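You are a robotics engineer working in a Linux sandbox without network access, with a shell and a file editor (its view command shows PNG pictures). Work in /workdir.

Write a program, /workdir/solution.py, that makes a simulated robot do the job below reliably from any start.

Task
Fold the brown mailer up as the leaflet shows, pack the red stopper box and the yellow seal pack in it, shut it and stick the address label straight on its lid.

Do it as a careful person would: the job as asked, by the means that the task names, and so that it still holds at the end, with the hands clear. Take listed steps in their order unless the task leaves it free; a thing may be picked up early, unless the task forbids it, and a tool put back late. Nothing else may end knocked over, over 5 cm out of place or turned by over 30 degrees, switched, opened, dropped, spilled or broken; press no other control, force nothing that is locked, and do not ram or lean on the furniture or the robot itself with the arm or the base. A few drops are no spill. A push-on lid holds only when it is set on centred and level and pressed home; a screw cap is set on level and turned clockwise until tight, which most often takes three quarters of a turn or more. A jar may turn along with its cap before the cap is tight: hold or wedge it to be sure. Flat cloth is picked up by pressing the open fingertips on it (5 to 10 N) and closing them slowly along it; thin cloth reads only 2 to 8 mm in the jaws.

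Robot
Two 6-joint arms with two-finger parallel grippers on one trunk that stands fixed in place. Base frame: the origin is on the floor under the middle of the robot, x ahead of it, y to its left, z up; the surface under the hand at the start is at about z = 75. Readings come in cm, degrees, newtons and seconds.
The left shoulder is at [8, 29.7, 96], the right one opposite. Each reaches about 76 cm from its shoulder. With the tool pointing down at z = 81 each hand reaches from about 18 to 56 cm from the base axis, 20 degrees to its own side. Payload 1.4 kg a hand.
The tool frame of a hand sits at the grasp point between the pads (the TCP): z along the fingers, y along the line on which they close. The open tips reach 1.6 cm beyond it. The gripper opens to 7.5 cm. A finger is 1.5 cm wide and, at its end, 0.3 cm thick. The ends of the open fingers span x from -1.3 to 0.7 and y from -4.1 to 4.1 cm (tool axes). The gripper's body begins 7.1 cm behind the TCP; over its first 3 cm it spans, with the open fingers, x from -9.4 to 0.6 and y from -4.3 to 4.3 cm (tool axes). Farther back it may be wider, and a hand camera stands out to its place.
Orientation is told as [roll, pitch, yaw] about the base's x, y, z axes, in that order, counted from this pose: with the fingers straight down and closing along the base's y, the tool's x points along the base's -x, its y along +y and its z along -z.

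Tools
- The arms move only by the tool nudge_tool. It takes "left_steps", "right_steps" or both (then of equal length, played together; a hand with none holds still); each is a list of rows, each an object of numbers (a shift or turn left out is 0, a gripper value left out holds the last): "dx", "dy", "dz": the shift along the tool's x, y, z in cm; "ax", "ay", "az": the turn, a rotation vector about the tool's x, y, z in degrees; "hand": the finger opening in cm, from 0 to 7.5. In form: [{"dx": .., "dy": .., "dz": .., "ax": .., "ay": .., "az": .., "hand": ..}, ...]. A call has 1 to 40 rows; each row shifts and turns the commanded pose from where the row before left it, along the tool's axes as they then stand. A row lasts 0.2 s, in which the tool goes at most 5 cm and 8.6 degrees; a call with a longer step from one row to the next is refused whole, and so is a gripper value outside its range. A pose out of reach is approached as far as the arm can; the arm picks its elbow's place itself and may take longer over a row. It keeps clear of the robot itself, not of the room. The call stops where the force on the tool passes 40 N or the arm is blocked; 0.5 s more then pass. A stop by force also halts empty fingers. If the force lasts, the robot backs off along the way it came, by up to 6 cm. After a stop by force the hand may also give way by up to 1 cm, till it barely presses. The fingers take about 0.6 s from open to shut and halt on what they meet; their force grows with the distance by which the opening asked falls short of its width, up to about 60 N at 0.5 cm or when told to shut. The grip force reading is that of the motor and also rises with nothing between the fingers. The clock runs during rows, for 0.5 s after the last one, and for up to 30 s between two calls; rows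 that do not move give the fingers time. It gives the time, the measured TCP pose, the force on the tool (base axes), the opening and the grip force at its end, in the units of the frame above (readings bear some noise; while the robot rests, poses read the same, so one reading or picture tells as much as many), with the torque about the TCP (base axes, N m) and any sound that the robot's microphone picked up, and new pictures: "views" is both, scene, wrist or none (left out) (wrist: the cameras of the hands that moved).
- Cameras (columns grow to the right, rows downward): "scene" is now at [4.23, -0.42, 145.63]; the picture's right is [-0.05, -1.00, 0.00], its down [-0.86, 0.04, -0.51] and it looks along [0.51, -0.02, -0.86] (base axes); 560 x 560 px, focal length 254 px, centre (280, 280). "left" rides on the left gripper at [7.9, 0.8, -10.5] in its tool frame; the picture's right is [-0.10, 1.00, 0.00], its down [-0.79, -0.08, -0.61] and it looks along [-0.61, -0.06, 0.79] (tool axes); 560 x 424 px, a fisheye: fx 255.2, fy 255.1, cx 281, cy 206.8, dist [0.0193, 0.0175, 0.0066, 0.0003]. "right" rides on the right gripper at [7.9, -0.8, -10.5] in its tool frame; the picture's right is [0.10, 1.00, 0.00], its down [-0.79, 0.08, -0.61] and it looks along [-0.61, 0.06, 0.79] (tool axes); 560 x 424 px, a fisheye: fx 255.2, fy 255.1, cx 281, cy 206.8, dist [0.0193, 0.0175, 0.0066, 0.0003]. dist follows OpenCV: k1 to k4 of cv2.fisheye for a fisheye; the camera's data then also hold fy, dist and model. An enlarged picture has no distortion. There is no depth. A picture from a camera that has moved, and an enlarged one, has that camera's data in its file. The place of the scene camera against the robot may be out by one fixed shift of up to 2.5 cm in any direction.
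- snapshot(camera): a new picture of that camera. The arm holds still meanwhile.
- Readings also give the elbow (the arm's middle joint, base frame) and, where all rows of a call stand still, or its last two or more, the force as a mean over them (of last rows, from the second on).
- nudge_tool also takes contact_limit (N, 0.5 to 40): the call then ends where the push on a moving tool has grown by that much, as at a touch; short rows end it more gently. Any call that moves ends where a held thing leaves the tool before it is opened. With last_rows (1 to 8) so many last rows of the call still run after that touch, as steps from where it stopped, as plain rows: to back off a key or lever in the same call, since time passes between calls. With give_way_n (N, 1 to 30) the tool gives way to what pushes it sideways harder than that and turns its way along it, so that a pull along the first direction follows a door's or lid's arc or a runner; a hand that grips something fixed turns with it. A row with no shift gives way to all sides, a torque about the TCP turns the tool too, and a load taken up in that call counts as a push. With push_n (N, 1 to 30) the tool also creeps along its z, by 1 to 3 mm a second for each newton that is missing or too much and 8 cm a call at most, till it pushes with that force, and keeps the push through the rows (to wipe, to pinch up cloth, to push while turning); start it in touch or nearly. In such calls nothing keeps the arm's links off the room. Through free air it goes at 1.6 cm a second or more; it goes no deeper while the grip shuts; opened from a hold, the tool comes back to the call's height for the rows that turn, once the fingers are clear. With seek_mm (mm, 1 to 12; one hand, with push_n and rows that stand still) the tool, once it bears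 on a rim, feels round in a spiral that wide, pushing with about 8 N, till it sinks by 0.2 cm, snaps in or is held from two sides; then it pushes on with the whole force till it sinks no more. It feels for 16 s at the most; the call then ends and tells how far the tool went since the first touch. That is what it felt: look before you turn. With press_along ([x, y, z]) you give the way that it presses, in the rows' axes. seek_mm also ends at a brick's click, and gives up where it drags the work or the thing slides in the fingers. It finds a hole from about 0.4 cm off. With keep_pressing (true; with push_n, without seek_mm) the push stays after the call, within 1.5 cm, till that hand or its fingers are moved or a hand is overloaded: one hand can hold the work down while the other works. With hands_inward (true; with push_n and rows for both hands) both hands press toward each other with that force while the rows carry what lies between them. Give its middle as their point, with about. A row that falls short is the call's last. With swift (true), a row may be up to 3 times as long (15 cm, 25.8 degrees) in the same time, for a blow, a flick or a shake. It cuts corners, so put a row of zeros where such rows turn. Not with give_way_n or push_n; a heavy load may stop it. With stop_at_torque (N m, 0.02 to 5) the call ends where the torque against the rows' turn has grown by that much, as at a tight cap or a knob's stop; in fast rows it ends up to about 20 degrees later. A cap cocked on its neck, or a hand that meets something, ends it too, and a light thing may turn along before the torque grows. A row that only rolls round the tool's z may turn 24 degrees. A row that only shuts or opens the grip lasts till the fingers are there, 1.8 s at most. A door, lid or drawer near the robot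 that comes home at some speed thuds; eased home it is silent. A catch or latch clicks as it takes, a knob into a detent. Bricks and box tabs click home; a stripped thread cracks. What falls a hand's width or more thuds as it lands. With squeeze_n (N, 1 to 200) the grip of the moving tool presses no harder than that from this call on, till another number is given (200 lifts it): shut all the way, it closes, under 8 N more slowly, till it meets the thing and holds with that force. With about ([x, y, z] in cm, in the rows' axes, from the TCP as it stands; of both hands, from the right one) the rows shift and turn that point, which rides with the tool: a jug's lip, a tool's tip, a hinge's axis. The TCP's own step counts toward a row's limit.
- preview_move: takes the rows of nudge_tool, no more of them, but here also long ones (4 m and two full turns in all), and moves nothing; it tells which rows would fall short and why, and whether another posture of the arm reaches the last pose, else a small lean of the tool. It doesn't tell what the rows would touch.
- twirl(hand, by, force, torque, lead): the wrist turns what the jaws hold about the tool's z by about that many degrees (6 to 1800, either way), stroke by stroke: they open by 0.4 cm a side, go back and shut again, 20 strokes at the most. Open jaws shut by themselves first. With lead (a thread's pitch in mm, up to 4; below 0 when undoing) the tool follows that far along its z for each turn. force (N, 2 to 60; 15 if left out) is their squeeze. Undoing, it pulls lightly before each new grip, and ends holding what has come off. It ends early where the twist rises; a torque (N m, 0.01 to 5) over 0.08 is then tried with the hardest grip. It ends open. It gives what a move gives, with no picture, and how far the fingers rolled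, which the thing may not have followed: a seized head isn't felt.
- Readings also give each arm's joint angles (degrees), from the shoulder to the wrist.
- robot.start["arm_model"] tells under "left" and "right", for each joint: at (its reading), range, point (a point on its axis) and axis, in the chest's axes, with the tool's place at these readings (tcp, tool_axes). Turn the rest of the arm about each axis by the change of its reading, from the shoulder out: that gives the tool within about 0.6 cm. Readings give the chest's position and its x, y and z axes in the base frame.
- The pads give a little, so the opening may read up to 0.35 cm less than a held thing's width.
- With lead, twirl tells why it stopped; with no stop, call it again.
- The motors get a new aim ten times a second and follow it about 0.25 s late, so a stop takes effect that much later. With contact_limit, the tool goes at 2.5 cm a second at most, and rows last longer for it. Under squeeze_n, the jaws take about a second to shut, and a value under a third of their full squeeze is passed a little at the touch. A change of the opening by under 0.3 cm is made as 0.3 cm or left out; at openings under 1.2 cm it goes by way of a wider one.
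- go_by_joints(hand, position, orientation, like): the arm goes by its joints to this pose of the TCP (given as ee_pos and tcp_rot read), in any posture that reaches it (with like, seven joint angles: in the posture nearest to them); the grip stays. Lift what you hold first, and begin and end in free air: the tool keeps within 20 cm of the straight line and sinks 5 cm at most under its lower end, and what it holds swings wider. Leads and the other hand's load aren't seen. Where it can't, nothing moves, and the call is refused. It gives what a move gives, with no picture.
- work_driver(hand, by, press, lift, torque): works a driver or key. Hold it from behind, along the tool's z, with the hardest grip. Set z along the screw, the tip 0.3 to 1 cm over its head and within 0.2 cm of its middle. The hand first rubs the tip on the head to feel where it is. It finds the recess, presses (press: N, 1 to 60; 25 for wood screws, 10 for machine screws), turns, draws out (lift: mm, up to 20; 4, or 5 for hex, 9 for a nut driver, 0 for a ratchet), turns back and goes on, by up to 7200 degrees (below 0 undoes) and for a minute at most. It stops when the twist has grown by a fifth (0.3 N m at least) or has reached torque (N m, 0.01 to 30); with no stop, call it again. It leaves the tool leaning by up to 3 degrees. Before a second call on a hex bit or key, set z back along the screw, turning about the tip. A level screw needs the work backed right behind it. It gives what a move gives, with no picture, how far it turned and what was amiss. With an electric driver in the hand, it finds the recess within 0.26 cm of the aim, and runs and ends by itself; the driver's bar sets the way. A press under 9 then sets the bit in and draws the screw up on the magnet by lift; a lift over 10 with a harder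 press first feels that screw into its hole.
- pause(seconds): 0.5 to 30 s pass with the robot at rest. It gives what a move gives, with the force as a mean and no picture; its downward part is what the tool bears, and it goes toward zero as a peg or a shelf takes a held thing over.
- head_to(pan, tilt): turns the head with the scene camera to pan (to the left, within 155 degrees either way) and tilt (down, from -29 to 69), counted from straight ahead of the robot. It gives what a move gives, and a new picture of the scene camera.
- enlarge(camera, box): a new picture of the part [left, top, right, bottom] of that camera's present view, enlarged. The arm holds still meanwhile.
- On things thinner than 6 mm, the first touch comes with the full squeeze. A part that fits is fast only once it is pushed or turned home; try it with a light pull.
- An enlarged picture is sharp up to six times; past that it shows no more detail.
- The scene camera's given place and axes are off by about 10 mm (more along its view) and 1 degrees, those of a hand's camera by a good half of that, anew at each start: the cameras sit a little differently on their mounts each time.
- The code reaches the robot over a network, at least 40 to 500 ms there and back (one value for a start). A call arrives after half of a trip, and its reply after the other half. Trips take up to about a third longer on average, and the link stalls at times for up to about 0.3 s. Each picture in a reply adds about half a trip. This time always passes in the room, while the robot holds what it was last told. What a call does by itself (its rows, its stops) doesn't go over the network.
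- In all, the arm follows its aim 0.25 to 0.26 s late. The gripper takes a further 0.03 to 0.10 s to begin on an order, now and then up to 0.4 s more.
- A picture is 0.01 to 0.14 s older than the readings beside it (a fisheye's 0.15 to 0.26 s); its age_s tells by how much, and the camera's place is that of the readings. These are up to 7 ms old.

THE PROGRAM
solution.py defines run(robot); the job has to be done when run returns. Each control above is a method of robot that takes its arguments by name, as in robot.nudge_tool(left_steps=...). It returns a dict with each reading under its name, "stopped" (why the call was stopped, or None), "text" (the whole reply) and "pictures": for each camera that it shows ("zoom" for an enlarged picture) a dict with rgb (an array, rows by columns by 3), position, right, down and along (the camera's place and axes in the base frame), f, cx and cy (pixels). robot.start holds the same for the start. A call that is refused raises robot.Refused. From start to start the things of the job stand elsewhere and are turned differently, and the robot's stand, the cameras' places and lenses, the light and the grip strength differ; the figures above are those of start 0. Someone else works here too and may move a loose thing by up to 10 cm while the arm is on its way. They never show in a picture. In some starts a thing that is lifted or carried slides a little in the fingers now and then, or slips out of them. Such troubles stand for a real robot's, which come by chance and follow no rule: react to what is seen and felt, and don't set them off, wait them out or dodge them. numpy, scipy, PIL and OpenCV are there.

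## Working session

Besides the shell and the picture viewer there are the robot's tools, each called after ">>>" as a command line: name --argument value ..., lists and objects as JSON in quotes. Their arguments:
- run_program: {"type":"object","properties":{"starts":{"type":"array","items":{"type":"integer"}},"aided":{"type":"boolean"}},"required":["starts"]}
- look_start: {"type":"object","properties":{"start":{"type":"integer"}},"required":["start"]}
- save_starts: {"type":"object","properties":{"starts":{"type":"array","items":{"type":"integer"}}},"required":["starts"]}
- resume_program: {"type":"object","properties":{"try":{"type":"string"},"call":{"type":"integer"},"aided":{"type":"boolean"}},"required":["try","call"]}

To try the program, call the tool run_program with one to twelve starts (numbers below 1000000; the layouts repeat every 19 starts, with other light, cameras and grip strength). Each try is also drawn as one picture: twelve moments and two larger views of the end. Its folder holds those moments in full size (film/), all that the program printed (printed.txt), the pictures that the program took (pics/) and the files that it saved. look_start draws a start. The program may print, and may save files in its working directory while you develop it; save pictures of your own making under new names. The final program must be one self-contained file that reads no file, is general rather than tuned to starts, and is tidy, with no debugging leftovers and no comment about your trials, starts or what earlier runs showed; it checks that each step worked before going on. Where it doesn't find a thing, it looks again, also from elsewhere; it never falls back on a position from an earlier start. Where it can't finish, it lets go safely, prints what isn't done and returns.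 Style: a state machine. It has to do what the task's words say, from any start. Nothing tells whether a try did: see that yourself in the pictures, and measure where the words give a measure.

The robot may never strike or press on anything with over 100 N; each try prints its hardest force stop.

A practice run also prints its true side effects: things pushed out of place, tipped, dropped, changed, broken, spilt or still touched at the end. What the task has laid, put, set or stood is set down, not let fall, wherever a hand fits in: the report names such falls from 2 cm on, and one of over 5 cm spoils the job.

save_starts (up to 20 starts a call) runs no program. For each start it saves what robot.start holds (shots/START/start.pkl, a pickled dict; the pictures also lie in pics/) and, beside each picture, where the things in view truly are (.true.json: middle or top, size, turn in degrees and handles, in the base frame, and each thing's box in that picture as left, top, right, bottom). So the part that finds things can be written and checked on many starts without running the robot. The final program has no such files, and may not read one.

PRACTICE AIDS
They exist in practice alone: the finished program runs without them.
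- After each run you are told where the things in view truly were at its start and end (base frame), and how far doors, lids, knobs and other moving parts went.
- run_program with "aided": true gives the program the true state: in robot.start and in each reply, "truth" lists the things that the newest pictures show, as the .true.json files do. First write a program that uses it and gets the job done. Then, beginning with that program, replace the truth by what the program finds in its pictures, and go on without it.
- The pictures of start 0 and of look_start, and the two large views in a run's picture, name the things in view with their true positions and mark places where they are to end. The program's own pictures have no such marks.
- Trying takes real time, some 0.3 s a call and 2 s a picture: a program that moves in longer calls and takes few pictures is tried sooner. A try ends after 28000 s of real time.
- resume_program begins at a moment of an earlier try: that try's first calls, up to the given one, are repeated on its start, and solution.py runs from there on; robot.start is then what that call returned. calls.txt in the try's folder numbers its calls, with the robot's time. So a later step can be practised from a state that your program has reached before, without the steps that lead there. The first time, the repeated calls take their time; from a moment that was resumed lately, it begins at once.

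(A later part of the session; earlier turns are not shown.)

```bash
cd /workdir/dev; cat fin/d_plan.py
```

```text
class Side:
    """The mailer's axes as one hand sees them: u toward the lid, w toward that hand's side, and z up."""

    def __init__(self, hand, origin, M):
        self.hand, self.sign, self.origin, self.M = hand, SIDE[hand], origin, M

    @classmethod
    def of(cls, hand, place):
        return cls(hand, vec(place[0], place[1], TABLE), turn(EZ, place[2]))

    def along(self, u, w, z):
        return self.M @ vec(u, self.sign * w, z)

    def at(self, u, w, z):
        return self.origin + self.along(u, w, z)

    def local(self, p):
        return (p - self.origin) @ self.M * vec(1, self.sign, 1)

    def tool(self, yaw=0, out=0, back=0, swing=0):
        """Tool axes: turned by yaw, with the hand leaning out to its side and back toward the robot."""
        s = self.sign
        return self.M @ turn(EX, -s * out) @ turn(EY, -back) @ turn(EX, -s * swing) @ turn(EZ, -s * yaw) @ DOWN

    def finger(self, which, opening):
        """A fingertip in tool axes: -1 is the inner or near finger, 1 the outer or far one, 0 the middle."""
        return TIP + vec(0, self.sign * which * opening / 2, 0)

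    def tip(self, spot, lean, opening=0, finger=0, force=None):
        """The pose that has a fingertip at spot and, if a force is given, pushes there with it."""
        point, R = self.at(*spot), self.tool(*lean)
        pose = Pose(point - R @ self.finger(finger, opening), R, opening)
        return pose if force is None else pushing(self.hand, pose, self.along(*force), point)


def put(points, place):
    """Points given in the mailer's axes, in the room."""
    return points @ turn(EZ, place[2]).T + vec(place[0], place[1], TABLE)


def carried(pose, start, goal):
    """The pose of a hand that holds the mailer, once that has gone from one place to another."""
    return shifted(swung(pose, vec(*start[:2], 0), turn(EZ, goal[2] - start[2])), vec(*(goal - start)[:2], 0))


def between(start, goal):
    count = max(np.linalg.norm((goal - start)[:2]) / 2.5, abs(goal[2] - start[2]) / 6)
    return np.linspace(start, goal, int(count) + 2)


def card_points(angles):
    """Points all over the mailer, in its own axes."""
    placed = placements(np.zeros(3), np.eye(3), angles)
    return np.vstack([FILLED[name] @ R.T + t for name, (R, t) in placed.items()])


def near(place, goal, slack):
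    return (np.abs(place - goal) < slack).all()


def sweep(card, places):
    """Points all over the room that the mailer passes on its way through the places."""
    return np.vstack([put(card, place) for a, b in zip(places, places[1:]) for place in between(a, b)])


Need = namedtuple("Need", "hand poses other", defaults=((),))
STATIONS = np.array(list(itertools.product(range(28, 51), range(-10, 19), (0, 5, -5, 10, -10))), float)
SPARES = ((6, 0.5), (3, -0.2), (0, -1.2))  # roomy to tight: degrees to a joint's limit, cm to the robot's body
ARM_GAP, CLEAR_OF_BODY = 0.5, 0.9


class Room:
    """The table's outline, and points on the things that must stay where they are."""

    def __init__(self, arms, outline, fixed):
        self.arms, self.outline, self.fixed, self.tree = arms, np.float32(outline), fixed, cKDTree(fixed)

    def inside(self, p):
        """How far a point lies within the table's edge."""
        return cv2.pointPolygonTest(self.outline, (float(p[0]), float(p[1])), True)

    def clearance(self, centres, radii=0.0):
        return (self.tree.query(centres, distance_upper_bound=10)[0] - radii).min()

    def takes(self, card, place, margin=2.0):
        """Whether the mailer lies firmly on the table there, clear of the other things."""
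        return self.inside(put(vec(3, 0, 0), place)) > 6 and self.clearance(put(card, place)) > margin

    def admits(self, hand, pose, margin=1.0, spare=(4, -0.3)):
        return all(np.greater(self.arms.spare(hand, pose), spare)) and self.clearance(*pose_balls(hand, pose)) > margin

    def allows(self, needs, spare=(4, -0.3)):
        """Whether each hand can take its poses while the other one stands at the last of its own."""
        checks = [[(hand, pose) for pose in poses] + [(OTHER[hand], pose) for pose in other] for hand, poses, other in needs]
        return (all(self.arms.joints(hand, pose)[1] > spare[0] for hand, pose in itertools.chain(*checks))
                and all(self.admits(hand, pose, 1, spare) for hand, pose in itertools.chain(*checks))
                and all(gaps(pose_balls(hand, pose), pose_balls(OTHER[hand], other[-1])).min() > ARM_GAP
                        for hand, poses, other in needs if other for pose in poses))

    def choose(self, ways, needs, place):
        """The first of the ways to do a step whose needs are met at place; one with room to spare if there is any."""
        return next((way for spare in SPARES for way in ways if self.allows(needs(*way, place), spare)), None)

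    def station(self, wish, card, needs, ways=((),)):
        """The place nearest the wish where the mailer has room and the needs of one of the ways are met."""
        nearest = STATIONS[np.argsort(np.linalg.norm((STATIONS - wish) * (1, 1, 0.5), axis=1), kind="stable")]
        free = (place for place in nearest[:1200] if self.takes(card, place, 1.5))
        for spare, count, places in zip(SPARES, (250, 800, 1200), itertools.tee(free, len(SPARES))):
            for place in itertools.islice(places, count):
                if any(self.allows(needs(*way, place), spare) for way in ways):
                    return place
        raise Trouble("found no room to work on the mailer")

    def path(self, card, start, goal, hand, grip):
        """Places through which the hand, gripping the mailer at start, brings it to goal past the fixed things."""
        middle, best = (start + goal) / 2, (-np.inf, None)
        for shift in sorted(itertools.product(range(-8, 9, 2), range(-8, 9, 2), (0,)), key=np.linalg.norm):
            via = middle + shift
            room = self.clearance(sweep(card, [start, via, goal])) if self.admits(hand, carried(grip, start, via)) else -1
            best = max(best, (room, [via, goal]), key=lambda choice: choice[0])
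            if room > min(1.4, self.clearance(put(card, start)) - 0.1):
                break
        return best[1]


FLAT = card_points({})[::3]
LOW_CORNER = vec(0.6, 0, 1.6)
NOTCHES = {"wing": (13.75, 11.2, 0.3, 0.95), "back": (6.9, 15.6, 0.7, 0.7),
           "front": (-6.9, 15.6, -0.7, 0.7), "tuck": (25.3, 8.7, 0.57, 0.82)}
FACING = (("back", "front"), ("tuck", "front"), ("wing", "front"), ("wing", "wing"))
PEG_PAIRS = list(dict.fromkeys(((a, s), (b, -s)) for pair in FACING for a, b in (pair, pair[::-1]) for s in (1, -1)))


def peg_spot(peg, place, out=0.0):
    """Where a fingertip stands in a notch of the flat blank's outline, or that far out of it."""
    (u, v, du, dv), s = NOTCHES[peg[0]], peg[1]
    return put(vec(u + du * out, s * (v + dv * out), 0), place)


def peg_pose(hand, spot):
    """The shut hand with its tip on spot, leaning away from its shoulder no more than its reach needs."""
    away = spot - vec(6, 30 * SIDE[hand], spot[2])
    lean = np.interp(np.linalg.norm(away), (22, 30, 44, 70), (-10, 0, 0, 57))
    R = turn(EZ, heading(away)) @ turn(EY, -lean) @ DOWN
    return Pose(spot - R @ LOW_CORNER, R, 0)


def pegs_fit(room, pair, place, margin, out=0.0):
    poses = {}
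    for hand, peg in zip(SIDE, pair):
        spot = peg_spot(peg, place, out)
        poses[hand] = peg_pose(hand, spot)
        if room.inside(spot) < 2 or poses[hand].R[2, 2] > -0.72 or not room.admits(hand, poses[hand], 1.5, (7, 0)):
            return False
    balls = (arm_balls(hand, room.arms.joints(hand, pose)[0], 0) for hand, pose in poses.items())
    return room_between(*balls).min() > 2 and room.takes(FLAT, place, margin)


def shoves(room, start, goal):
    """Strokes (a pair of notches and a place) that bring the flat blank from start to goal, or nearer to it."""
    margin = min(2, *(room.clearance(put(FLAT, place)) - 0.1 for place in (start, goal)))

    def reached(place, pair, target):
        """How far toward target one stroke gets."""
        last = None
        if pegs_fit(room, pair, place, 0, 2.5):
            for step in between(place, target)[1:]:
                if not pegs_fit(room, pair, step, margin):
                    break
                last = step
        return last

    def finish(place):
        return next(([(pair, goal)] for pair in PEG_PAIRS if np.array_equal(reached(place, pair, goal), goal)), None)

    chance, tree, found = np.random.default_rng(0), [(start, [])], finish(start)
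    for attempt in range(1500):
        if found and (len(found) < 3 or attempt > 600):
            break
        place, strokes = min((tree[i] for i in chance.integers(len(tree), size=2)),
                             key=lambda node: abs(node[0][2] - goal[2]) + 35 * len(node[1]))
        pair = PEG_PAIRS[chance.integers(len(PEG_PAIRS))]
        target = vec(chance.uniform(28, 48), chance.uniform(-10, 16), chance.normal(place[2], 15))
        target[2] += chance.random() * (goal[2] - place[2])
        end = reached(place, pair, target)
        if end is not None and (not found or len(strokes) + 2 < len(found)):
            tree.append((end, strokes + [(pair, end)]))
            last = finish(end)
            found = tree[-1][1] + last if last else found
    found = found or min(tree, key=lambda node: np.linalg.norm((node[0] - goal) * (1, 1, 0.3)))[1]
    if not found:
        raise Trouble("found no way to square up the blank")
    return found


SIZES = {"yellow seal pack": (9.5, 5.2, 1.8), "red stopper box": (7.5, 5.6, 2.8)}
LABEL = (8.5, 6.0, 0.0)
FEEDER = (12.0, 12.0, 7.5)
HOVER = 4.5 * EZ
Item = namedtuple("Item", "place size")
Grasp = namedtuple("Grasp", "lean back askew roll end")
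GRASPS = sorted(itertools.starmap(Grasp, itertools.product(
    (30, 24, 38, 12, 0, -12, 45, 52), (0, 1, 2, 3), (0, 12, -12, 17, -17, 22, -22), (0, 10, -10), (0, 180))),
    key=lambda g: abs(g.lean - 30) / 10 + abs(g.askew) / 8 + abs(g.roll) / 4 + g.back ** 2 / 2.5)
PACKING = [g for g in GRASPS if 22 < g.lean < 42 and g.back == g.roll == 0 and abs(g.askew) < 15]


def corners(size, base=0.0):
    """The corners of a block about the middle of its underside."""
    return np.array(list(itertools.product((-0.5, 0.5), (-0.5, 0.5), (0, 1)))) * size + EZ * base


def item_points(item):
    return block_points(item.place, item.place[2], item.size)


def taking(grasp, place):
    """The open hand round an item that lies at place."""
    M = turn(EZ, place[2] + grasp.end)
    R = M @ turn(EZ, grasp.askew) @ turn(EY, -grasp.lean) @ turn(EX, grasp.roll) @ DOWN
    tip = put(EZ * (0.8 + 3.3 * abs(np.sin(np.radians(grasp.roll)))), place) - grasp.back * M[:, 0]
    return Pose(tip - R @ TIP, R, 7.5)


def setting(grasp, place, height=0.0):
    """The shut hand that has the item, squared by the jaws, at place and that high over the table."""
    pose = taking(grasp._replace(askew=0, roll=0, end=0), place)
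    return opened(shifted(pose, EZ * (height + 3.3 * abs(np.sin(np.radians(grasp.roll))))), 0)


def straddles(pose, item):
    """Whether the open fingers lie on both sides of the item, and cover enough of each."""
    length, width, height = item.size
    grid = np.mgrid[-length / 2:length / 2:0.25, 0:1, 0.1:height:0.25].reshape(3, -1).T
    for s in (1, -1):
        x, y, z = ((put(grid + EY * s * width / 2, item.place) - pose.p) @ pose.R).T
        covered = (z < 1.6) & (x < 0.6) & (x > z - 2.2)
        if covered.sum() < 20 or np.abs(y[covered]).max() > 3.45:
            return False
    return True


def find_grasp(room, item, points, choices, hands=("left",), doubt=-2.5):
    """The first hand and grasp that take the item without meeting any of the points.

    Where the arm would come near the robot's body, though less near than doubt, the robot is asked.
    """
    tree = cKDTree(points[points[:, 2] > TABLE + 0.7])
    for joints, hand, grasp in itertools.product((5, 2.5), hands, choices):
        pose = taking(grasp, item.place)
        if not (all(room.admits(hand, p, 0.5, (joints, doubt)) for p in (pose, shifted(pose, HOVER)))
                and straddles(pose, item)):
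            continue
        centres, radii = pose_balls(hand, pose)
        if (tree.query(centres)[0] - radii).min() > -0.1:
            body = room.arms.spare(hand, pose)[1]
            if body > CLEAR_OF_BODY or room.arms.may_descend(hand, pose):
                return hand, grasp
            doubt = min(body + 0.2, CLEAR_OF_BODY)
    return None


def spare_places(room, item, hand, grasp, busy, points):
    """Places off the busy points where the item can be set down and later taken for packing, roomy and near ones first."""
    tree, here = cKDTree(busy[:, :2]), item.place[:2]
    spots = sorted(itertools.product(np.arange(25, 68, 1.5), np.arange(14, 50, 1.5)),
                   key=lambda spot: np.linalg.norm(spot - here))
    for margin, spot in itertools.product((4, 2.5, 1.2), spots):
        if room.inside(spot) < 3 + margin / 2 or tree.query(spot)[0] < margin + 2.5:
            continue
        for yaw in heading(spot - vec(6, 30)) + vec(0, 20, -20, 40, -40):
            there = Item(vec(*spot, yaw), item.size)
            rim = item_points(there)
            if (tree.query(rim[:, :2])[0].min() > margin and room.clearance(rim) > 3
                    and all(room.admits(hand, setting(grasp, there.place, z), 1, (6, CLEAR_OF_BODY)) for z in (0, 6))
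                    and find_grasp(room, there, points, PACKING[:1], doubt=CLEAR_OF_BODY)):
                yield there
                break


def spare_place(room, item, other, choice, busy, box):
    """A spare place for the item, if possible one that leaves another for the other item."""
    def leaves_room(there):
        taken = item_points(there)
        return any(spare_places(room, other, "left", PACKING[0], np.vstack([busy, taken]), np.vstack([box, taken])))

    taken = item_points(other)
    places = spare_places(room, item, *choice, np.vstack([busy, taken]), np.vstack([box, taken]))
    first = next(places, None)
    return first and next(filter(leaves_room, itertools.chain([first], itertools.islice(places, 40))), first)
```

```bash
cd /workdir/dev; sed -n 1,420p fin/g_job.py
```

```text
def both(crease, value):
    return {f"{hand} {crease}": value for hand in SIDE}


def flap(hand, outer, top, inner):
    return {f"{hand} outer wall": outer, f"{hand} wall top": top, f"{hand} inner wall": inner}


OPEN_BOX = {"front wall": 90, "back wall": 90, **both("front ear", 90), **both("back ear", 90),
            **flap("left", 90, 90, 90), **flap("right", 90, 90, 90)}
UNSEEN = ground((20, -60), (80, 60), 2, FEEDER[2] + 0.5).reshape(-1, 3)


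class Bench:
    """What the robot knows of the work before it, and the skills that the steps share."""

    def __init__(self, robot):
        self.arms = Arms(robot)
        self.eyes = Eyes(self.arms)
        self.shape = self.room = self.zone = self.load = self.label = None
        self.items, self.stations, self.unseen, self.attempts, self.moved = {}, {}, {}, [], set()

    @property
    def place(self):
        return vec(*self.shape.origin[:2], heading(self.shape.M[:, 0]))

    def side(self, hand):
        return Side(hand, self.shape.origin, self.shape.M)

    def angle(self, crease):
        return self.shape.angles.get(crease, 0)

    def card(self):
        return card_points(self.shape.angles)

    def expect(self, angles=(), place=None):
        """Note what a move should have done to the mailer."""
        x, y, yaw = self.place if place is None else place
        self.shape = Shape(vec(x, y, TABLE), turn(EZ, yaw), {**self.shape.angles, **dict(angles)})

    def look(self, ranges=()):
        """See where the mailer is, and how the creases stand that may be anywhere within ranges."""
        ranges, guess, fits = dict(ranges), self.shape, []
        for attempt, reach in enumerate((3, 12, 3)):
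            if attempt == 2:
                guess = locate(self.eyes.wide(), self.shape, 24, range(-180, 180, 5))[1]
            points = self.card() @ guess.M.T + guess.origin
            low, high = points.min(0), points.max(0)
            view = self.eyes.close((low + high) / 2, (high - low).max() + 3 * reach + 4)
            shape = fit(view, guess, ranges, reach)[1]
            fits.append((share_met(view, shape) - 0.1 * (attempt == 2), shape))
            if fits[-1][0] > 0.5:
                break
        share, shape = max(fits, key=lambda result: result[0])
        note("  look", share, vec(*shape.origin[:2], heading(shape.M[:, 0])), *[f"{n} {shape.angles[n]:.0f}" for n in ranges])
        if share < 0.3:
            raise Trouble("the mailer does not look as it should")
        self.expect({name: shape.angles[name] for name in ranges}, vec(*shape.origin[:2], heading(shape.M[:, 0])))

    def confirm(self):
        """With a hand about to touch it, make sure that the mailer is still where it was."""
        before = self.place
        self.look()
        if not near(self.place, before, (1.2, 1.2, 4)):
            raise Trouble("the mailer has been moved")

    def in_box(self, item):
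        return near(self.side("left").local(put(np.zeros(3), item.place)), 0, (5, 8, 1))

    def find(self, name):
        """Look for an item. One that shows nowhere, and whose last place the mailer hides, is taken to be still there."""
        known = self.items.get(name)
        item = known and self.eyes.item_near(name, self.shape, known.place)
        item = item or self.eyes.search(self.eyes.find_item, name, self.shape)
        if not item and known and (self.in_box(known) or self.eyes.hidden(known, self.shape)):
            item = known
        if not item:
            raise Trouble(f"did not find the {name}")
        self.items[name] = item
        return item

    def obstacles(self, but=None):
        if self.room is None:
            return UNSEEN
        things = [item_points(item) for name, item in self.items.items() if name != but]
        return np.vstack([put(self.card(), self.place), self.room.fixed] + things)

    def travel(self, hand, pose, *more, want=3.0, but=None):
        self.arms.go(hand, *self.arms.way_to(hand, pose, self.obstacles(but), want), *more)

    def work(self, hand, strokes):
        for speed, way in strokes:
            self.arms.go(hand, *way, speed=speed)

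    def reach(self, hand, strokes, confirm=False):
        """Go through free air to where the strokes begin, and make them."""
        (speed, way), *rest = strokes
        if confirm or speed < 3:
            self.travel(hand, way[0])
            if confirm:
                self.confirm()
            self.work(hand, [(speed, way[1:])] * (len(way) > 1) + rest)
        else:
            self.travel(hand, *way)
            self.work(hand, rest)

    def together(self, strokes):
        """Both hands go to where their strokes begin, and make them in step."""
        for hand in SIDE:
            self.travel(hand, strokes[hand][0][1][0])
        self.confirm()
        for (speed, left), (_, right) in zip(strokes["left"], strokes["right"]):
            self.arms.move({"left": left, "right": right}, speed)

    def park(self, *hands):
        for hand in hands or SIDE:
            if np.linalg.norm(self.arms.aim(hand).p - parking(hand).p) > 0.1:
                self.travel(hand, parking(hand))
            self.arms.anchor(hand)

    def check_hold(self, hand):
        if not 0.08 < self.arms.opening(hand) < 1.5:
            raise Trouble(f"the {hand} hand has no hold on the card")

    def take(self, hand, grip, squeeze=200, confirm=True):
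        """Grip an upright part of the mailer from above. Gives the hand's pose."""
        self.reach(hand, [(3, from_above(grip))], confirm)
        self.arms.grip(hand, 0, squeeze)
        self.check_hold(hand)
        return opened(self.arms.pose(hand), 0)

    def release(self, hand, up=8.0, back=0.0):
        """Ease off, open the fingers and draw them away."""
        pose = self.arms.pose(hand)
        self.arms.go(hand, pose, speed=1)
        self.arms.grip(hand, 3)
        self.arms.withdraw(hand, shifted(backed(pose, back), up * EZ), speed=2)

    def lift_off(self, hand, up=9.0):
        pose = self.arms.pose(hand)
        self.arms.withdraw(hand, pose, shifted(pose, up * EZ), speed=2)

    def carry(self, hand, goal):
        aim = self.arms.aim(hand)
        self.arms.go(hand, *[carried(aim, self.place, place) for place in between(self.place, goal)[1:]], speed=1.5)
        self.expect(place=goal)
        self.check_hold(hand)

    def haul(self, hand, grip, goal, squeeze=200):
        """Take hold of the mailer and slide it to goal. The hand keeps its hold."""
        places = [] if near(self.place, goal, (1, 1, 3)) else self.room.path(self.card(), self.place, goal, hand, grip)
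        self.take(hand, grip, squeeze)
        for place in places:
            self.carry(hand, place)
        self.look()
        for _ in range(2):
            if near(self.place, goal, (1, 1, 3)):
                break
            self.carry(hand, goal)
            self.look()

    def haul_by_ear(self, hand, lean, goal):
        """Haul by a back ear. Where that grip is out of reach, another one first brings the mailer nearer."""
        for first, first_lean in [(hand, lean), *itertools.product((hand, OTHER[hand]), (25, 35, 8, 42))]:
            if self.room.allows([Need(first, from_above(ear_grip(self.side(first), first_lean)))]):
                break
        else:
            first, first_lean = hand, lean
        self.haul(first, ear_grip(self.side(first), first_lean), goal)
        if (first, first_lean) != (hand, lean):
            self.release(first)
            if first != hand:
                self.park(first)
            self.haul(hand, ear_grip(self.side(hand), lean), goal)

    def check_below(self, name, hand):
        """The item as the hand over it sees it. If it does not, the scene camera has to show it there twice."""
        item = self.items[name]
        seen = self.eyes.item_below(hand, name, self.shape, item)
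        if not seen:
            if not near(self.unseen.get(name, np.zeros(3)), item.place, (1, 1, 5)):
                self.unseen[name] = item.place
                raise Trouble(f"the {name} is not under the hand")
            return item
        M = turn(EZ, item.place[2])
        off = (seen.place - item.place) @ M
        off[2] = wrap(2 * off[2]) / 2
        note("below", name, item.place, off)
        if seen.size != item.size or not near(off, 0, (3, 3, 12)):
            self.items[name] = seen
            raise Trouble(f"the {name} has been moved")
        # The camera looks along the item at a slant, and so judges that way least well.
        return item._replace(place=item.place + M @ (off * (0.7, 1, 1)))

    def grasp_for(self, name, choices, hands):
        """A hand and a grasp for an item, but none that has failed where it lies now."""
        item = self.items[name]
        failed = [grasp for place, grasp in self.attempts if near(place[:2], item.place[:2], 1)]
        return find_grasp(self.room, item, self.obstacles(name), [g for g in choices if g not in failed], hands)

    def pick(self, name, hand, grasp):
        above = shifted(taking(grasp, self.items[name].place), HOVER)
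        self.attempts.append((self.items[name].place, grasp))
        self.travel(hand, above)
        slack = self.arms.settle(hand, above.p)
        item = self.check_below(name, hand)
        pose = taking(grasp, item.place)
        if apart(shifted(pose, HOVER), above)[0] > 0.4:
            self.arms.go(hand, shifted(pose, slack + HOVER), speed=1)
            slack = self.arms.settle(hand, pose.p + HOVER)
        self.arms.go(hand, shifted(pose, slack), speed=1)
        if self.arms.pose(hand).p[2] > pose.p[2] + 1.3:
            raise Trouble(f"a finger came down on something beside the {name}")
        self.arms.settle(hand, pose.p, 1)
        self.arms.grip(hand, 0, 25)
        if abs(self.arms.opening(hand) + 0.15 - item.size[1]) > 0.6:
            raise Trouble(f"did not get the {name} squarely")
        self.load = name, hand, grasp
        self.attempts.pop()
        self.arms.withdraw(hand, opened(shifted(pose, 5.5 * EZ), 0), speed=1)

    def check_load(self):
        name, hand, _ = self.load
        if self.arms.opening(hand) < self.items[name].size[1] - 1:
            self.load = None
            raise Trouble(f"the {name} slipped out of the fingers")

    def set_down(self, place, heights, floor=0.0):
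        """Lower the carried item onto place, by way of these heights, and open the fingers."""
        name, hand, grasp = self.load
        self.check_load()
        slack = self.arms.settle(hand, setting(grasp, place, heights[0]).p)
        for height in heights[1:]:
            pose = setting(grasp, place, height)
            self.arms.go(hand, shifted(pose, slack), speed=1)
            if self.arms.pose(hand).p[2] > pose.p[2] + 1.3:
                self.arms.go(hand, setting(grasp, place, heights[0]), speed=1)
                raise Trouble(f"the {name} met something on its way down")
        self.check_load()
        self.arms.settle(hand, setting(grasp, place, floor + 0.05).p, 2)
        self.arms.grip(hand, min(7.5, self.items[name].size[1] + (0.7 if floor else 2)))
        self.items[name], self.load = self.items[name]._replace(place=place), None

    def set_on_table(self, place):
        name, hand, grasp = self.load
        self.travel(hand, setting(grasp, place, 5.5), want=5.5, but=name)
        self.set_down(place, (5.5, 0.7))
        self.arms.withdraw(hand, shifted(self.arms.aim(hand), 5.5 * EZ), speed=1.5)

    def put_aside(self, name, busy):
        """Move an item off the busy points, to where it is easy to take. Tells whether there was a way to."""
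        item, other = (self.items[key] for key in sorted(SIZES, key=lambda key: key != name))
        choice = self.grasp_for(name, GRASPS, SIDE)
        box = put(card_points(OPEN_BOX), self.stations["lid"])
        there = choice and spare_place(self.room, item, other, choice, busy, box)
        note("aside", name, choice, item.place, there and there.place)
        if not there:
            return False
        self.pick(name, *choice)
        self.set_on_table(there.place)
        self.moved.add(name)
        self.park()
        return True

    def clear(self, places):
        """Put aside the items that lie where the mailer will pass."""
        busy = np.vstack([self.zone, sweep(self.card()[::3], [self.place, *places])])
        tree = cKDTree(busy[:, :2])
        for name in SIZES:
            if tree.query(item_points(self.find(name))[:, :2])[0].min() < (0.3 if name in self.moved else 1.5):
                self.put_aside(name, np.vstack([busy, put(FLAT, self.stations["back ears"])]))

    def let_go(self):
        """After trouble: put back what is carried, free the fingers and take the hands away."""
        def ease_off(hand):
            self.arms.go(hand, self.arms.pose(hand), speed=1)

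        def open_up(hand):
            if self.arms.opening(hand) > 0.015 and not (self.label and hand == "right"):
                self.arms.grip(hand, min(7.5, self.arms.opening(hand) + 2))

        def back_off(hand):
            pose = self.arms.pose(hand)
            self.arms.go(hand, backed(pose, 3), shifted(backed(pose, 5), 4 * EZ), speed=1)

        busy = [hand for hand in ("right", "left") if np.linalg.norm(self.arms.pose(hand).p - parking(hand).p) > 3]
        steps = [lambda: self.load and self.set_on_table(self.items[self.load[0]].place)]
        steps += [functools.partial(step, hand) for step in (ease_off, open_up, back_off, self.park) for hand in busy]
        for step in steps:
            try:
                step()
            except Trouble as trouble:
                print("While letting go:", trouble)
        self.load = None


class Job(Bench):
    """The state machine.

    A state starts with the hands parked. It looks whether its step is done and, if so, gives the next state.
    If not, it does the step and gives itself, so that the result is checked.
    """

    def __init__(self, robot):
        super().__init__(robot)
        self.visits, self.latched = Counter(), set()

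    def run(self):
        state = self.survey
        while state:
            self.visits[state] += 1
            note("==", state.__name__, self.visits[state], "t", self.arms.now["time"])
            if self.visits[state] > self.TRIES.get(state.__name__, 6):
                steps = list(self.LEFT_TO_DO)
                print("Not done:", "; ".join(self.LEFT_TO_DO[step] for step in steps[steps.index(state.__name__):]))
                return
            try:
                self.park()
                state = state()
            except (Trouble, ValueError, IndexError, TypeError, cv2.error) as trouble:
                print(f"Trouble in {state.__name__}: {trouble}")
                note("TROUBLE", trouble, "" if isinstance(trouble, Trouble) else __import__("traceback").format_exc())
                self.let_go()

    TRIES = {"survey": 3, "fold_back_ears": 14, "fold_front_ears": 7, "pack": 10}
    LEFT_TO_DO = {
        "survey": "finding the things", "fold_back_ears": "the back ears", "raise_front_wall": "the front wall",
        "fold_front_ears": "the front ears", "roll_left_side": "the back and left walls",
        "roll_right_side": "the right wall", "pack": "packing", "shut_lid": "shutting the lid", "stick_label": "the label"}

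    def survey(self):
        """Find everything, get cameras and hands to agree, and choose where each step is done."""
        self.room = None
        for self.eyes.gaze in GAZES:
            self.eyes.wide()
            self.shape = self.eyes.find_blank()
            if self.shape:
                break
        else:
            raise Trouble("did not find the flat mailer")
        sightings = {hand: self.sight(hand) for hand in SIDE}
        self.confirm()
        self.expect(place=self.place + self.eyes.calibrate(sightings, self.shape))
        label = self.eyes.search(self.eyes.find_label)
        if label is None:
            raise Trouble("did not find the label")
        self.room = self.eyes.map_room(self.shape, [self.find(name) for name in SIZES], label)
        self.plan()
        return self.fold_back_ears

    def sight(self, hand):
        seen = []
        for spot, lean in POSTURES:
            if len(seen) < 3:
                self.travel(hand, Side.of(hand, np.zeros(3)).tip(spot, lean))
                seen += filter(None, [self.eyes.sight(hand, self.shape)])
        self.park(hand)
        if len(seen) < 2:
            raise Trouble(f"the {hand} hand's camera did not see the mailer")
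        return seen

    def plan(self):
        half_done = card_points({**OPEN_BOX, **flap("right", 0, 0, 0)})[::3]
        wishes = {"back ears": ((35, 2, 0), FLAT, both_ears_needs),
                  "front wall": ((43, 2, 0), FLAT, front_wall_needs, FRONT_WALL_WAYS),
                  "front ears": ((37, 0, 0), FLAT, front_ears_needs),
                  "lid": ((43, 7, 0), card_points(OPEN_BOX)[::3], lid_needs)}
        self.stations = {name: self.room.station(*wish) for name, wish in wishes.items()}
        self.stations["left side"] = self.room.station(self.stations["front ears"] + (3, 0, 0), FLAT, left_side_needs)
        self.stations["right side"] = self.room.station(self.stations["lid"], half_done, right_side_needs)
        note("stations", *self.stations.values())
        scoop = poses_of(side_scoop(Side.of("left", self.stations["left side"])))
        places = [self.stations[name] for name in ("front wall", "front ears", "left side")]
        self.zone = np.vstack([sweep(FLAT, places), put(half_done, self.stations["right side"]),
                               [pose.p + vec(x, 1, 0) for pose in scoop for x in (-1, 2, 5)]])

    def fold_back_ears(self):
        self.look(both("back ear", (0, 110)))
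        flat = [hand for hand in SIDE if self.angle(hand + " back ear") < 74]
        if not flat:
            return self.raise_front_wall
        for hand, lean in itertools.product(flat, (4, 14)):
            if self.room.allows(back_ear_needs(hand, lean, self.place)):
                self.clear([self.place])
                self.fold_back_ear(hand, lean)
                return self.fold_back_ears
        hand, goal = OTHER[flat[0]], self.stations["back ears"]
        if len(flat) == 1 and self.room.allows([Need(hand, from_above(ear_grip(self.side(hand))))]):
            self.clear([goal])
            self.haul(hand, ear_grip(self.side(hand)), goal)
            self.release(hand)
        else:
            pair, goal = shoves(self.room, self.place, goal)[0]
            note("shove", pair, goal)
            self.clear([goal])
            self.together({hand: peg_shove(hand, pair, self.place, goal) for hand in SIDE})
            self.expect(place=goal)
        return self.fold_back_ears

    def fold_back_ear(self, hand, lean):
        ear, holder = hand + " back ear", OTHER[hand]
        self.reach(holder, ear_hold(self.side(holder), lean), confirm=True)
        self.look()
        for drag in (5, 6.5, 8):
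            if self.angle(ear) < 8:
                self.reach(hand, ear_lift(self.side(hand), lean, drag))
                self.expect({ear: 10})
                self.look({ear: (0, 35)})
        if self.angle(ear) < 8:
            raise Trouble(f"the {ear} did not come up")
        self.reach(hand, ear_fold(self.side(hand), lean))
        self.expect({ear: 88})
        self.lift_off(holder)

    def raise_front_wall(self):
        self.look({"front wall": (0, 110)})
        wall, station = self.angle("front wall"), self.stations["front wall"]
        if wall > (84.5 if self.visits[self.raise_front_wall] < 4 else 80):
            return self.fold_front_ears
        hand, lean = self.room.choose(FRONT_WALL_WAYS, front_wall_needs, station)
```

```bash
cd /workdir/dev; sed -n 420,822p fin/g_job.py
```

```text
        hand, lean = self.room.choose(FRONT_WALL_WAYS, front_wall_needs, station)
        holder, flat = OTHER[hand], wall < 28
        if flat or not self.room.allows(wall_fold_needs(hand, self.place)):
            self.clear([station])
            self.haul_by_ear(holder, lean, station)
            if flat:
                self.start_front_wall(hand)
            else:
                self.release(holder)
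        self.reach(holder, base_hold(self.side(holder)))
        if not flat:
            self.reach(hand, [(2, [wall_finger(self.side(hand), u, z) for u, z in ((-14.7, 7), (-13.5, 2))])])
        self.look({"front wall": (0, 110)})
        if self.angle("front wall") < 26:
            raise Trouble("the front wall did not come up")
        self.work(hand, wall_fold(self.side(hand), max(36, self.angle("front wall")), wall > 70))
        self.expect({"front wall": 88, **both("front ear", -20)})
        self.lift_off(holder, 11)
        self.park()
        self.look(both("front ear", (-50, 10)))
        return self.raise_front_wall

    def start_front_wall(self, hand):
        """The other hand tips the blank up by its ear, so that a finger gets under the front wall and can bend it."""
        holder = OTHER[hand]
        above, under = wall_scoop(self.side(hand))
        level = self.arms.aim(holder)
        self.reach(hand, [above])
        self.arms.go(holder, nose_up(self.side(holder), level), speed=0.6)
        self.work(hand, [under])
        self.arms.go(holder, shifted(level, self.side(holder).along(-0.5, 0, 0)), speed=0.6)
        self.expect({"front wall": 22}, self.place + (0.7, 0, 0))
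        self.release(holder)
        approach, (speed, press) = front_hold(self.side(holder))
        self.reach(holder, [approach])
        self.arms.move({holder: press, hand: wall_prop(self.side(hand))}, speed)
        self.look({"front wall": (0, 45)})
        self.work(hand, wall_start(self.side(hand)))
        self.expect({"front wall": 38})
        self.lift_off(holder, 4)

    def fold_front_ears(self):
        self.look(both("front ear", (-50, 110)))
        open_ears = [hand for hand in SIDE if self.angle(hand + " front ear") < 70]
        if not open_ears:
            return self.roll_left_side
        hand = open_ears[0]
        ear, holder, station = hand + " front ear", OTHER[hand], self.stations["front ears"]
        self.clear([station])
        self.haul_by_ear(holder, 8, station)
        strokes = front_ear_fold(self.side(hand), max(10, self.angle(ear)))
        self.reach(hand, strokes[:2])
        self.check_hold(hand)
        self.work(hand, strokes[2:])
        self.expect({ear: 86})
        self.release(holder)
        return self.fold_front_ears

    def side_is_done(self, hand, more=()):
        self.look({**dict(more), **flap(hand, (0, 92), (0, 95), (-10, 110))})
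        if hand in self.latched and self.angle(hand + " outer wall") > 80:
            self.expect({**flap(hand, 90, 90, 90), hand + " front ear": 90, hand + " back ear": 90})
            return True
        self.latched.discard(hand)
        return False

    def roll_left_side(self):
        if self.side_is_done("left", {"back wall": (0, 95)}):
            return self.roll_right_side
        self.clear([self.stations["left side"]])
        self.raise_back_wall()
        self.roll_side("left", 15)
        self.release("right")
        return self.roll_left_side

    def raise_back_wall(self):
        """The left hand starts the back wall by its ear; the right one takes over and holds it upright."""
        first = self.angle("back wall") < 22
        if first:
            station = self.stations["front ears"]
            if not near(self.place, station, (1.5, 2.5, 7)):
                self.haul_by_ear("left", 8, station)
                self.release("left")
            side = self.side("left")
            grip = self.take("left", ear_grip(side, -2))
            self.arms.go("left", *[back_wall_at(side, grip, 0, angle) for angle in (0, 15, 38)], speed=0.8)
            self.expect({"back wall": 37})
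            self.look({"back wall": (15, 50)})
        side, start = self.side("right"), self.angle("back wall")
        grip = self.take("right", ear_grip(side, start - 36, start), confirm=not first)
        self.arms.go("right", back_wall_at(side, grip, start, start), speed=0.8)
        if first:
            self.release("left", 0, 7)
            aside = self.arms.aim("left").p + side.along(-3, -10, 3)
            self.arms.withdraw("left", Pose(aside, self.side("left").tool(0, 10, 20)))
        slide, aim = np.clip(self.stations["left side"][0] - self.place[0], 0, 4), 88
        steps = zip(np.linspace(start, aim, 5), np.linspace(0, slide, 5))
        self.arms.go("right", *[back_wall_at(side, grip, start, angle, 4, shift) for angle, shift in steps], speed=0.8)
        self.expect({"back wall": 87}, self.place + (0.8 * slide, 0, 0))
        for tolerance in (1.5, 2, 2.5, 3.5):
            self.check_hold("right")
            self.look({"back wall": (65, 98)})
            if abs(self.angle("back wall") - 88) < tolerance:
                return
            aim += 88 - self.angle("back wall")
            self.arms.go("right", back_wall_at(side, grip, start, aim, 5, slide), speed=0.8)
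        raise Trouble("the back wall did not come upright")

    def roll_right_side(self):
        if self.side_is_done("right"):
            self.expect(OPEN_BOX)
            return self.pack
        self.haul("left", wall_grip(self.side("left")), self.stations["right side"], 25)
        self.roll_side("right", 20)
        self.release("left", 7)
        return self.roll_right_side

    def roll_side(self, hand, tilt):
        """With the other hand holding the mailer: roll a side flap over the ears and seat its tabs."""
        holder, outer, clicks = OTHER[hand], hand + " outer wall", self.arms.clicks
        if self.angle(outer) > 80:
            last = side_roll(self.side(hand))[0][1][-1]
            self.reach(hand, [(1.5, [shifted(last, 7 * EZ), last])])
        else:
            above, under = side_scoop(self.side(hand))
            level, flat = self.arms.aim(holder), self.angle(outer) < 25
            self.reach(hand, [above])
            if flat:
                self.arms.go(holder, leaned(self.side(holder), level, tilt), speed=0.6)
            self.work(hand, [under])
            if flat:
                self.arms.go(holder, level, speed=0.6)
                self.expect({outer: 17})
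                self.look({outer: (0, 35)})
            self.work(hand, side_roll(self.side(hand)))
            self.expect({**flap(hand, 90, 92, 55), hand + " front ear": 90, hand + " back ear": 90})
            self.look({hand + " wall top": (0, 100), hand + " inner wall": (0, 100)})
            if self.angle(hand + " wall top") + self.angle(hand + " inner wall") < 70:
                raise Trouble(f"the {hand} flap did not roll over")
        self.work(hand, side_clinch(self.side(hand)))
        self.expect(flap(hand, 90, 80, 100))
        self.seat_tabs(hand, clicks)
        self.arms.grip(hand, 2.2)
        side = self.side(hand)
        self.arms.go(hand, palm(side, 0, 2.2, 2.5), opened(wall_grip(side), 2.2), speed=1)
        self.arms.withdraw(hand, opened(shifted(wall_grip(side), 7 * EZ), 3), speed=2)
        if self.arms.clicks > clicks:
            self.latched.add(hand)
            self.expect(flap(hand, 90, 90, 90))

    def seat_tabs(self, hand, clicks):
        """Press the wall's top with the jaws lightly shut, till its tabs click into their slots."""
        for force in (13, 16, 20):
            self.look()
            side = self.side(hand)
            self.arms.grip(hand, 0, 5)
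            self.arms.go(hand, palm(side, 4), palm(side, force), speed=0.4)
            if self.arms.clicks == clicks:
                rocked = [swung(palm(side, force), side.at(0, 9.5, 7.5), turn(side.M @ EX, a)) for a in (4, -4, 0)]
                self.arms.go(hand, *rocked, speed=0.3)
            if self.arms.clicks > clicks:
                return
            self.arms.go(hand, opened(self.arms.pose(hand), 0), speed=1)
            self.arms.grip(hand, 0)

    def pack(self):
        self.look()
        if not near(self.place, self.stations["lid"], (2, 2.5, 6)):
            self.haul("left", wall_grip(self.side("left")), self.stations["lid"], 25)
            self.release("left", 7)
            return self.pack
        for name, v in SEATS.items():
            item = self.find(name)
            u_low, v_low, _ = self.side("left").local(put(corners(item.size), item.place)).min(0)
            u_high, v_high, _ = self.side("left").local(put(corners(item.size), item.place)).max(0)
            inside = self.in_box(item)
            note("seat", name, vec(u_low, u_high, v_low, v_high))
            if inside and u_low > -5.4 and -8.2 < v_low and v_high < (8.2 if v > 0 else 0.4):
                continue
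            choice = self.grasp_for(name, PACKING, ["left"])
            if choice:
                self.put_in(name, choice[1], v)
            elif inside:
                continue
            elif not self.put_aside(name, put(self.card(), self.place)):
                raise Trouble(f"found no way to take the {name}")
            return self.pack
        return self.shut_lid

    def put_in(self, name, grasp, v):
        self.pick(name, "left", grasp)
        way = packing_way(grasp, self.place, v)
        self.travel("left", way[0], want=5.5, but=name)
        self.check_load()
        self.look()
        self.arms.go("left", *packing_way(grasp, self.place, v), speed=2)
        self.set_down(vec(*put(vec(0.4, v, 0), self.place)[:2], self.place[2]), (9.2, 5, 1.1), CARD)
        out = shifted(self.arms.aim("left"), self.side("left").along(-1, -0.4 * np.sign(v), 10))
        self.arms.go("left", out, speed=1.2)
        self.arms.withdraw("left", shifted(out, self.side("left").along(-3.5, 16 - v, 2)))

    def shut_lid(self):
        self.look({"lid": (-10, 95), "tuck flap": (-15, 100), **both("lid wing", (-5, 95))})
        lid = self.angle("lid")
        if lid > 84:
            self.expect({"lid": 90, "tuck flap": 90, **both("lid wing", 90)})
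            return self.stick_label
        if lid > 58:
            raise Trouble("the tuck flap is outside the front wall")
        if lid < 18 or min(self.angle(hand + " lid wing") for hand in SIDE) < 70:
            self.fold_wings()
        elif lid < 40:
            self.lower_lid()
        if self.angle("lid") < 36:
            raise Trouble("the lid did not stay down")
        holder = self.side("left")
        self.reach("left", brace(holder))
        self.crease_tuck(holder)
        self.tuck_in(holder)
        return self.shut_lid

    def fold_wings(self):
        lid = max(self.angle("lid"), -4)
        self.together({hand: wing_fold(self.side(hand), min(self.angle(hand + " lid wing"), 65), lid) for hand in SIDE})
        for hand in SIDE:
            self.check_hold(hand)
        self.expect({"lid": 47, "tuck flap": -5, **both("lid wing", 90)})
        self.arms.go("right", wing_grip(self.side("right"), 95, 49, down=5))
        self.leave_wing("left")
        self.lower_lid(held=True)

    def leave_wing(self, hand):
        pose = self.arms.pose(hand)
        self.arms.go(hand, pose)
        self.arms.grip(hand, 1.5)
        self.arms.withdraw(hand, backed(pose, 5.5), speed=1)
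        self.arms.withdraw(hand, shifted(self.arms.aim(hand), self.side(hand).along(3, 5, 3)))

    def lower_lid(self, held=False):
        """A fingertip bends the lid down so far that it springs back to half shut."""
        self.look({"lid": (15, 60)})
        side, lid = self.side("left"), self.angle("lid")
        self.reach("left", [(3, [on_lid(side, lid, gap=4), on_lid(side, lid, gap=1)]), (0.6, [on_lid(side, lid, 2.5)])])
        if held:
            self.leave_wing("right")
        goal, force = 66, 4
        for _ in range(2):
            steps = zip(np.linspace(lid, goal, 4), np.linspace(2.5, force, 4))
            self.arms.go("left", *[on_lid(side, *step) for step in steps], speed=0.8)
            for _ in range(3):
                u, _, z = side.local(self.arms.point("left", LID_TOUCH)) - HINGE
                short = goal - 1 - np.degrees(np.arctan2(-u, z))
                note("lid short", short, force)
                if not 2.5 < short < 30:
                    break
                force += short / 3
                self.arms.go("left", on_lid(side, goal, force), speed=0.5)
            self.arms.go("left", *[on_lid(side, goal, force)] * 3, on_lid(side, goal), on_lid(side, 42, gap=2), speed=1)
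            self.expect({"lid": 44, "tuck flap": 0})
            self.look({"lid": (15, 60)})
            side, lid = self.side("left"), self.angle("lid")
            if lid > 41:
                break
            goal += min(10, 47 - lid)

    def braced(self, holder, stroke, pushes):
        """The right hand makes a stroke while the left one pushes back on the lid's hinge."""
        self.arms.move({"right": stroke[1], "left": [bracing(holder, push) for push in pushes]}, stroke[0])

    def crease_tuck(self, holder):
        self.look({"lid": (30, 58)})
        if self.angle("tuck flap") < 8:
            strokes = tuck_start(self.side("right"), self.angle("lid"), self.angle("tuck flap"))
            self.reach("right", strokes[:2])
            self.check_hold("right")
            self.work("right", strokes[2:])
            self.expect({"lid": 45, "tuck flap": 12})
            self.look({"lid": (30, 58), "tuck flap": (0, 30)})
        for _ in range(3):
            if self.angle("tuck flap") > 42:
                return
            approach, fold, away = tuck_fold(self.side("right"), self.angle("lid"), self.angle("tuck flap"))
            self.reach("right", [approach])
            self.braced(holder, fold, (2.5, 3.5, 4))
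            self.braced(holder, away, (2, 1.5))
            self.expect({"lid": 44, "tuck flap": 50})
            self.look({"lid": (25, 62), "tuck flap": (0, 75)})
        if self.angle("tuck flap") <= 42:
            raise Trouble("the tuck flap did not take a crease")

    def tuck_in(self, holder):
        """Push the tuck flap under, take that corner between the fingers and lead it down behind the front wall."""
        side, start, extra = self.side("right"), np.clip(self.angle("lid"), 40, 48), np.zeros(3)

        def lag(lid):
            """How far the near finger is off its spot on the flap; the force is put right by that."""
            tip = side.local(self.arms.point("right", side.finger(-1, self.arms.opening("right"))))
            off = (tuck_spot(lid) - tip) * (1, 0, 1)
            extra[:] += np.clip(off, -1.5, 1.5) * (1.07, 0, 2.67) * (np.abs(off) > 0.25)
            note("lag", lid, off, extra)
            return off

        def corner(lid, opening, down=0.0):
            force = TUCK_PUSH * slant(lid + TUCKED + 90) + down * slant(lid + 90) + extra
            return near_finger(side, tuck_spot(lid), 32 + (lid - start) / 2, opening, force)

        approach, under = tuck_under(side, self.angle("lid"), self.angle("tuck flap"), start)
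        self.reach("right", [approach])
        self.braced(holder, under, np.linspace(2, 4, 6))
        for _ in range(4):
            if lag(start) @ slant(start + TUCKED + 90) < 0.5:
                break
            self.arms.go("right", corner(start, 5.6), speed=0.5)
        else:
            raise Trouble("the tuck flap did not go under the lid")
        span = 3.8 / np.sin(np.radians(122 - start)) + 0.2
        self.arms.go("right", *[corner(start, opening) for opening in (5.2, span + 0.4, span)], speed=0.5)
        lag(start)
        for step in range(1, 9):
            lid = min(start + 7 * step, 67)
            self.arms.go("right", corner(lid, span, min(3, 1.5 * step)), speed=0.5)
            if lag(lid)[2] > -0.5 and lid == 67:
                break
        over, home = lid_home(side, 67)
        self.braced(holder, over, (1, 0))
        self.work("right", [home])
        self.expect({"lid": 90, "tuck flap": 90})
        self.arms.withdraw("left", bracing(holder, None, 1), bracing(holder, None, 2, 8), speed=1.5)
        self.lift_off("right", 8)

    def stick_label(self):
        self.look({"lid": (60, 95)})
        if self.angle("lid") < 84:
            return self.shut_lid
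        (u, v, askew), overlap = self.eyes.label_at(put(vec(0, -1.75, 7.5), self.place), self.shape.M)
        note("on lid", u, v, askew, overlap)
        if overlap > 0.7 and self.visits[self.stick_label] > 1:
            print(f"Done. The label lies {abs(askew):.0f} degrees off straight.")
            return None
        self.label = self.label or self.peel_label()
        lay = label_lay(self.place, self.show_label())
        self.label = None
        self.work("right", lay[:2])
        left = self.side("left")
        first = dab(left, 2, -0.5)
        self.reach("left", [(3, [shifted(first[0], 4.5 * EZ), first[0]]), (0.6, first[1:])])
        self.work("right", lay[2:])
        self.park("right")
        spots = ((0, -1.75), (-3.2, 0.2), (-3.2, -3.7), (0, -3.7), (3.2, -3.7), (3.2, 0.2))
        self.arms.go("left", first[1], first[0], speed=1)
        for spot in spots:
            above, on, pressing = dab(left, *spot)
            self.arms.go("left", above, speed=2)
            self.arms.go("left", on, pressing, pressing, on, above, speed=0.7)
        self.lift_off("left", 6)
        return self.stick_label

    def peel_label(self):
        """Peel the label off its feeder. Gives how it should sit in the fingers."""
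        label = self.eyes.search(self.eyes.find_label)
        if label is None:
            raise Trouble("did not find the label")
        for spare, azimuth, pitch in itertools.product(SPARES, (35, 28, 42, 20, 50), (20, 28, 35, 12)):
            pinch, held = label_pinch(label, azimuth, pitch)
            strokes = label_take(label, pinch)
            poses = poses_of(strokes + label_lay(self.place, held)) + [label_shown(self.place, held)]
            if all(self.room.admits("right", pose, -1.2, spare) for pose in poses):
                break
        else:
            raise Trouble("cannot reach the label")
        note("label grasp", azimuth, pitch, spare)
        self.reach("right", strokes[:2])
        self.arms.settle("right", pinch.p, 2)
        self.arms.grip("right", 0, 15)
        if self.arms.opening("right") < 0.015:
            self.arms.grip("right", 4.5)
            pinch = label_pinch(label, azimuth, pitch, 3)[0]
            self.arms.settle("right", pinch.p, 2)
            self.arms.grip("right", 0, 15)
        self.work("right", label_take(label, pinch)[2:])
        return held

    def show_label(self):
        """Bring the label over the lid. Gives how it is seen to sit in the fingers."""
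        held = self.label
        self.look()
        self.travel("right", label_shown(self.place, held), want=8)
        M = self.arms.pose("right").R @ held.axes
        (u, v, askew), overlap = self.eyes.label_at(self.arms.point("right", TIP) - M @ held.tip, M)
        note("in hand", u, v, askew, overlap)
        seen = overlap > 0.75 and np.hypot(u, v) < 3.5
        if not seen and self.arms.opening("right") < 0.015:
            self.label = None
            raise Trouble("the label is not in the fingers")
        if not seen:
            return held
        # The label droops, so its picture overstates how deep it sits.
        return Held(held.axes @ turn(EZ, askew), (held.tip - vec(0.6 * u, v, 0)) @ turn(EZ, askew))


def run(robot):
    job = Job(robot)
    job.run()
```

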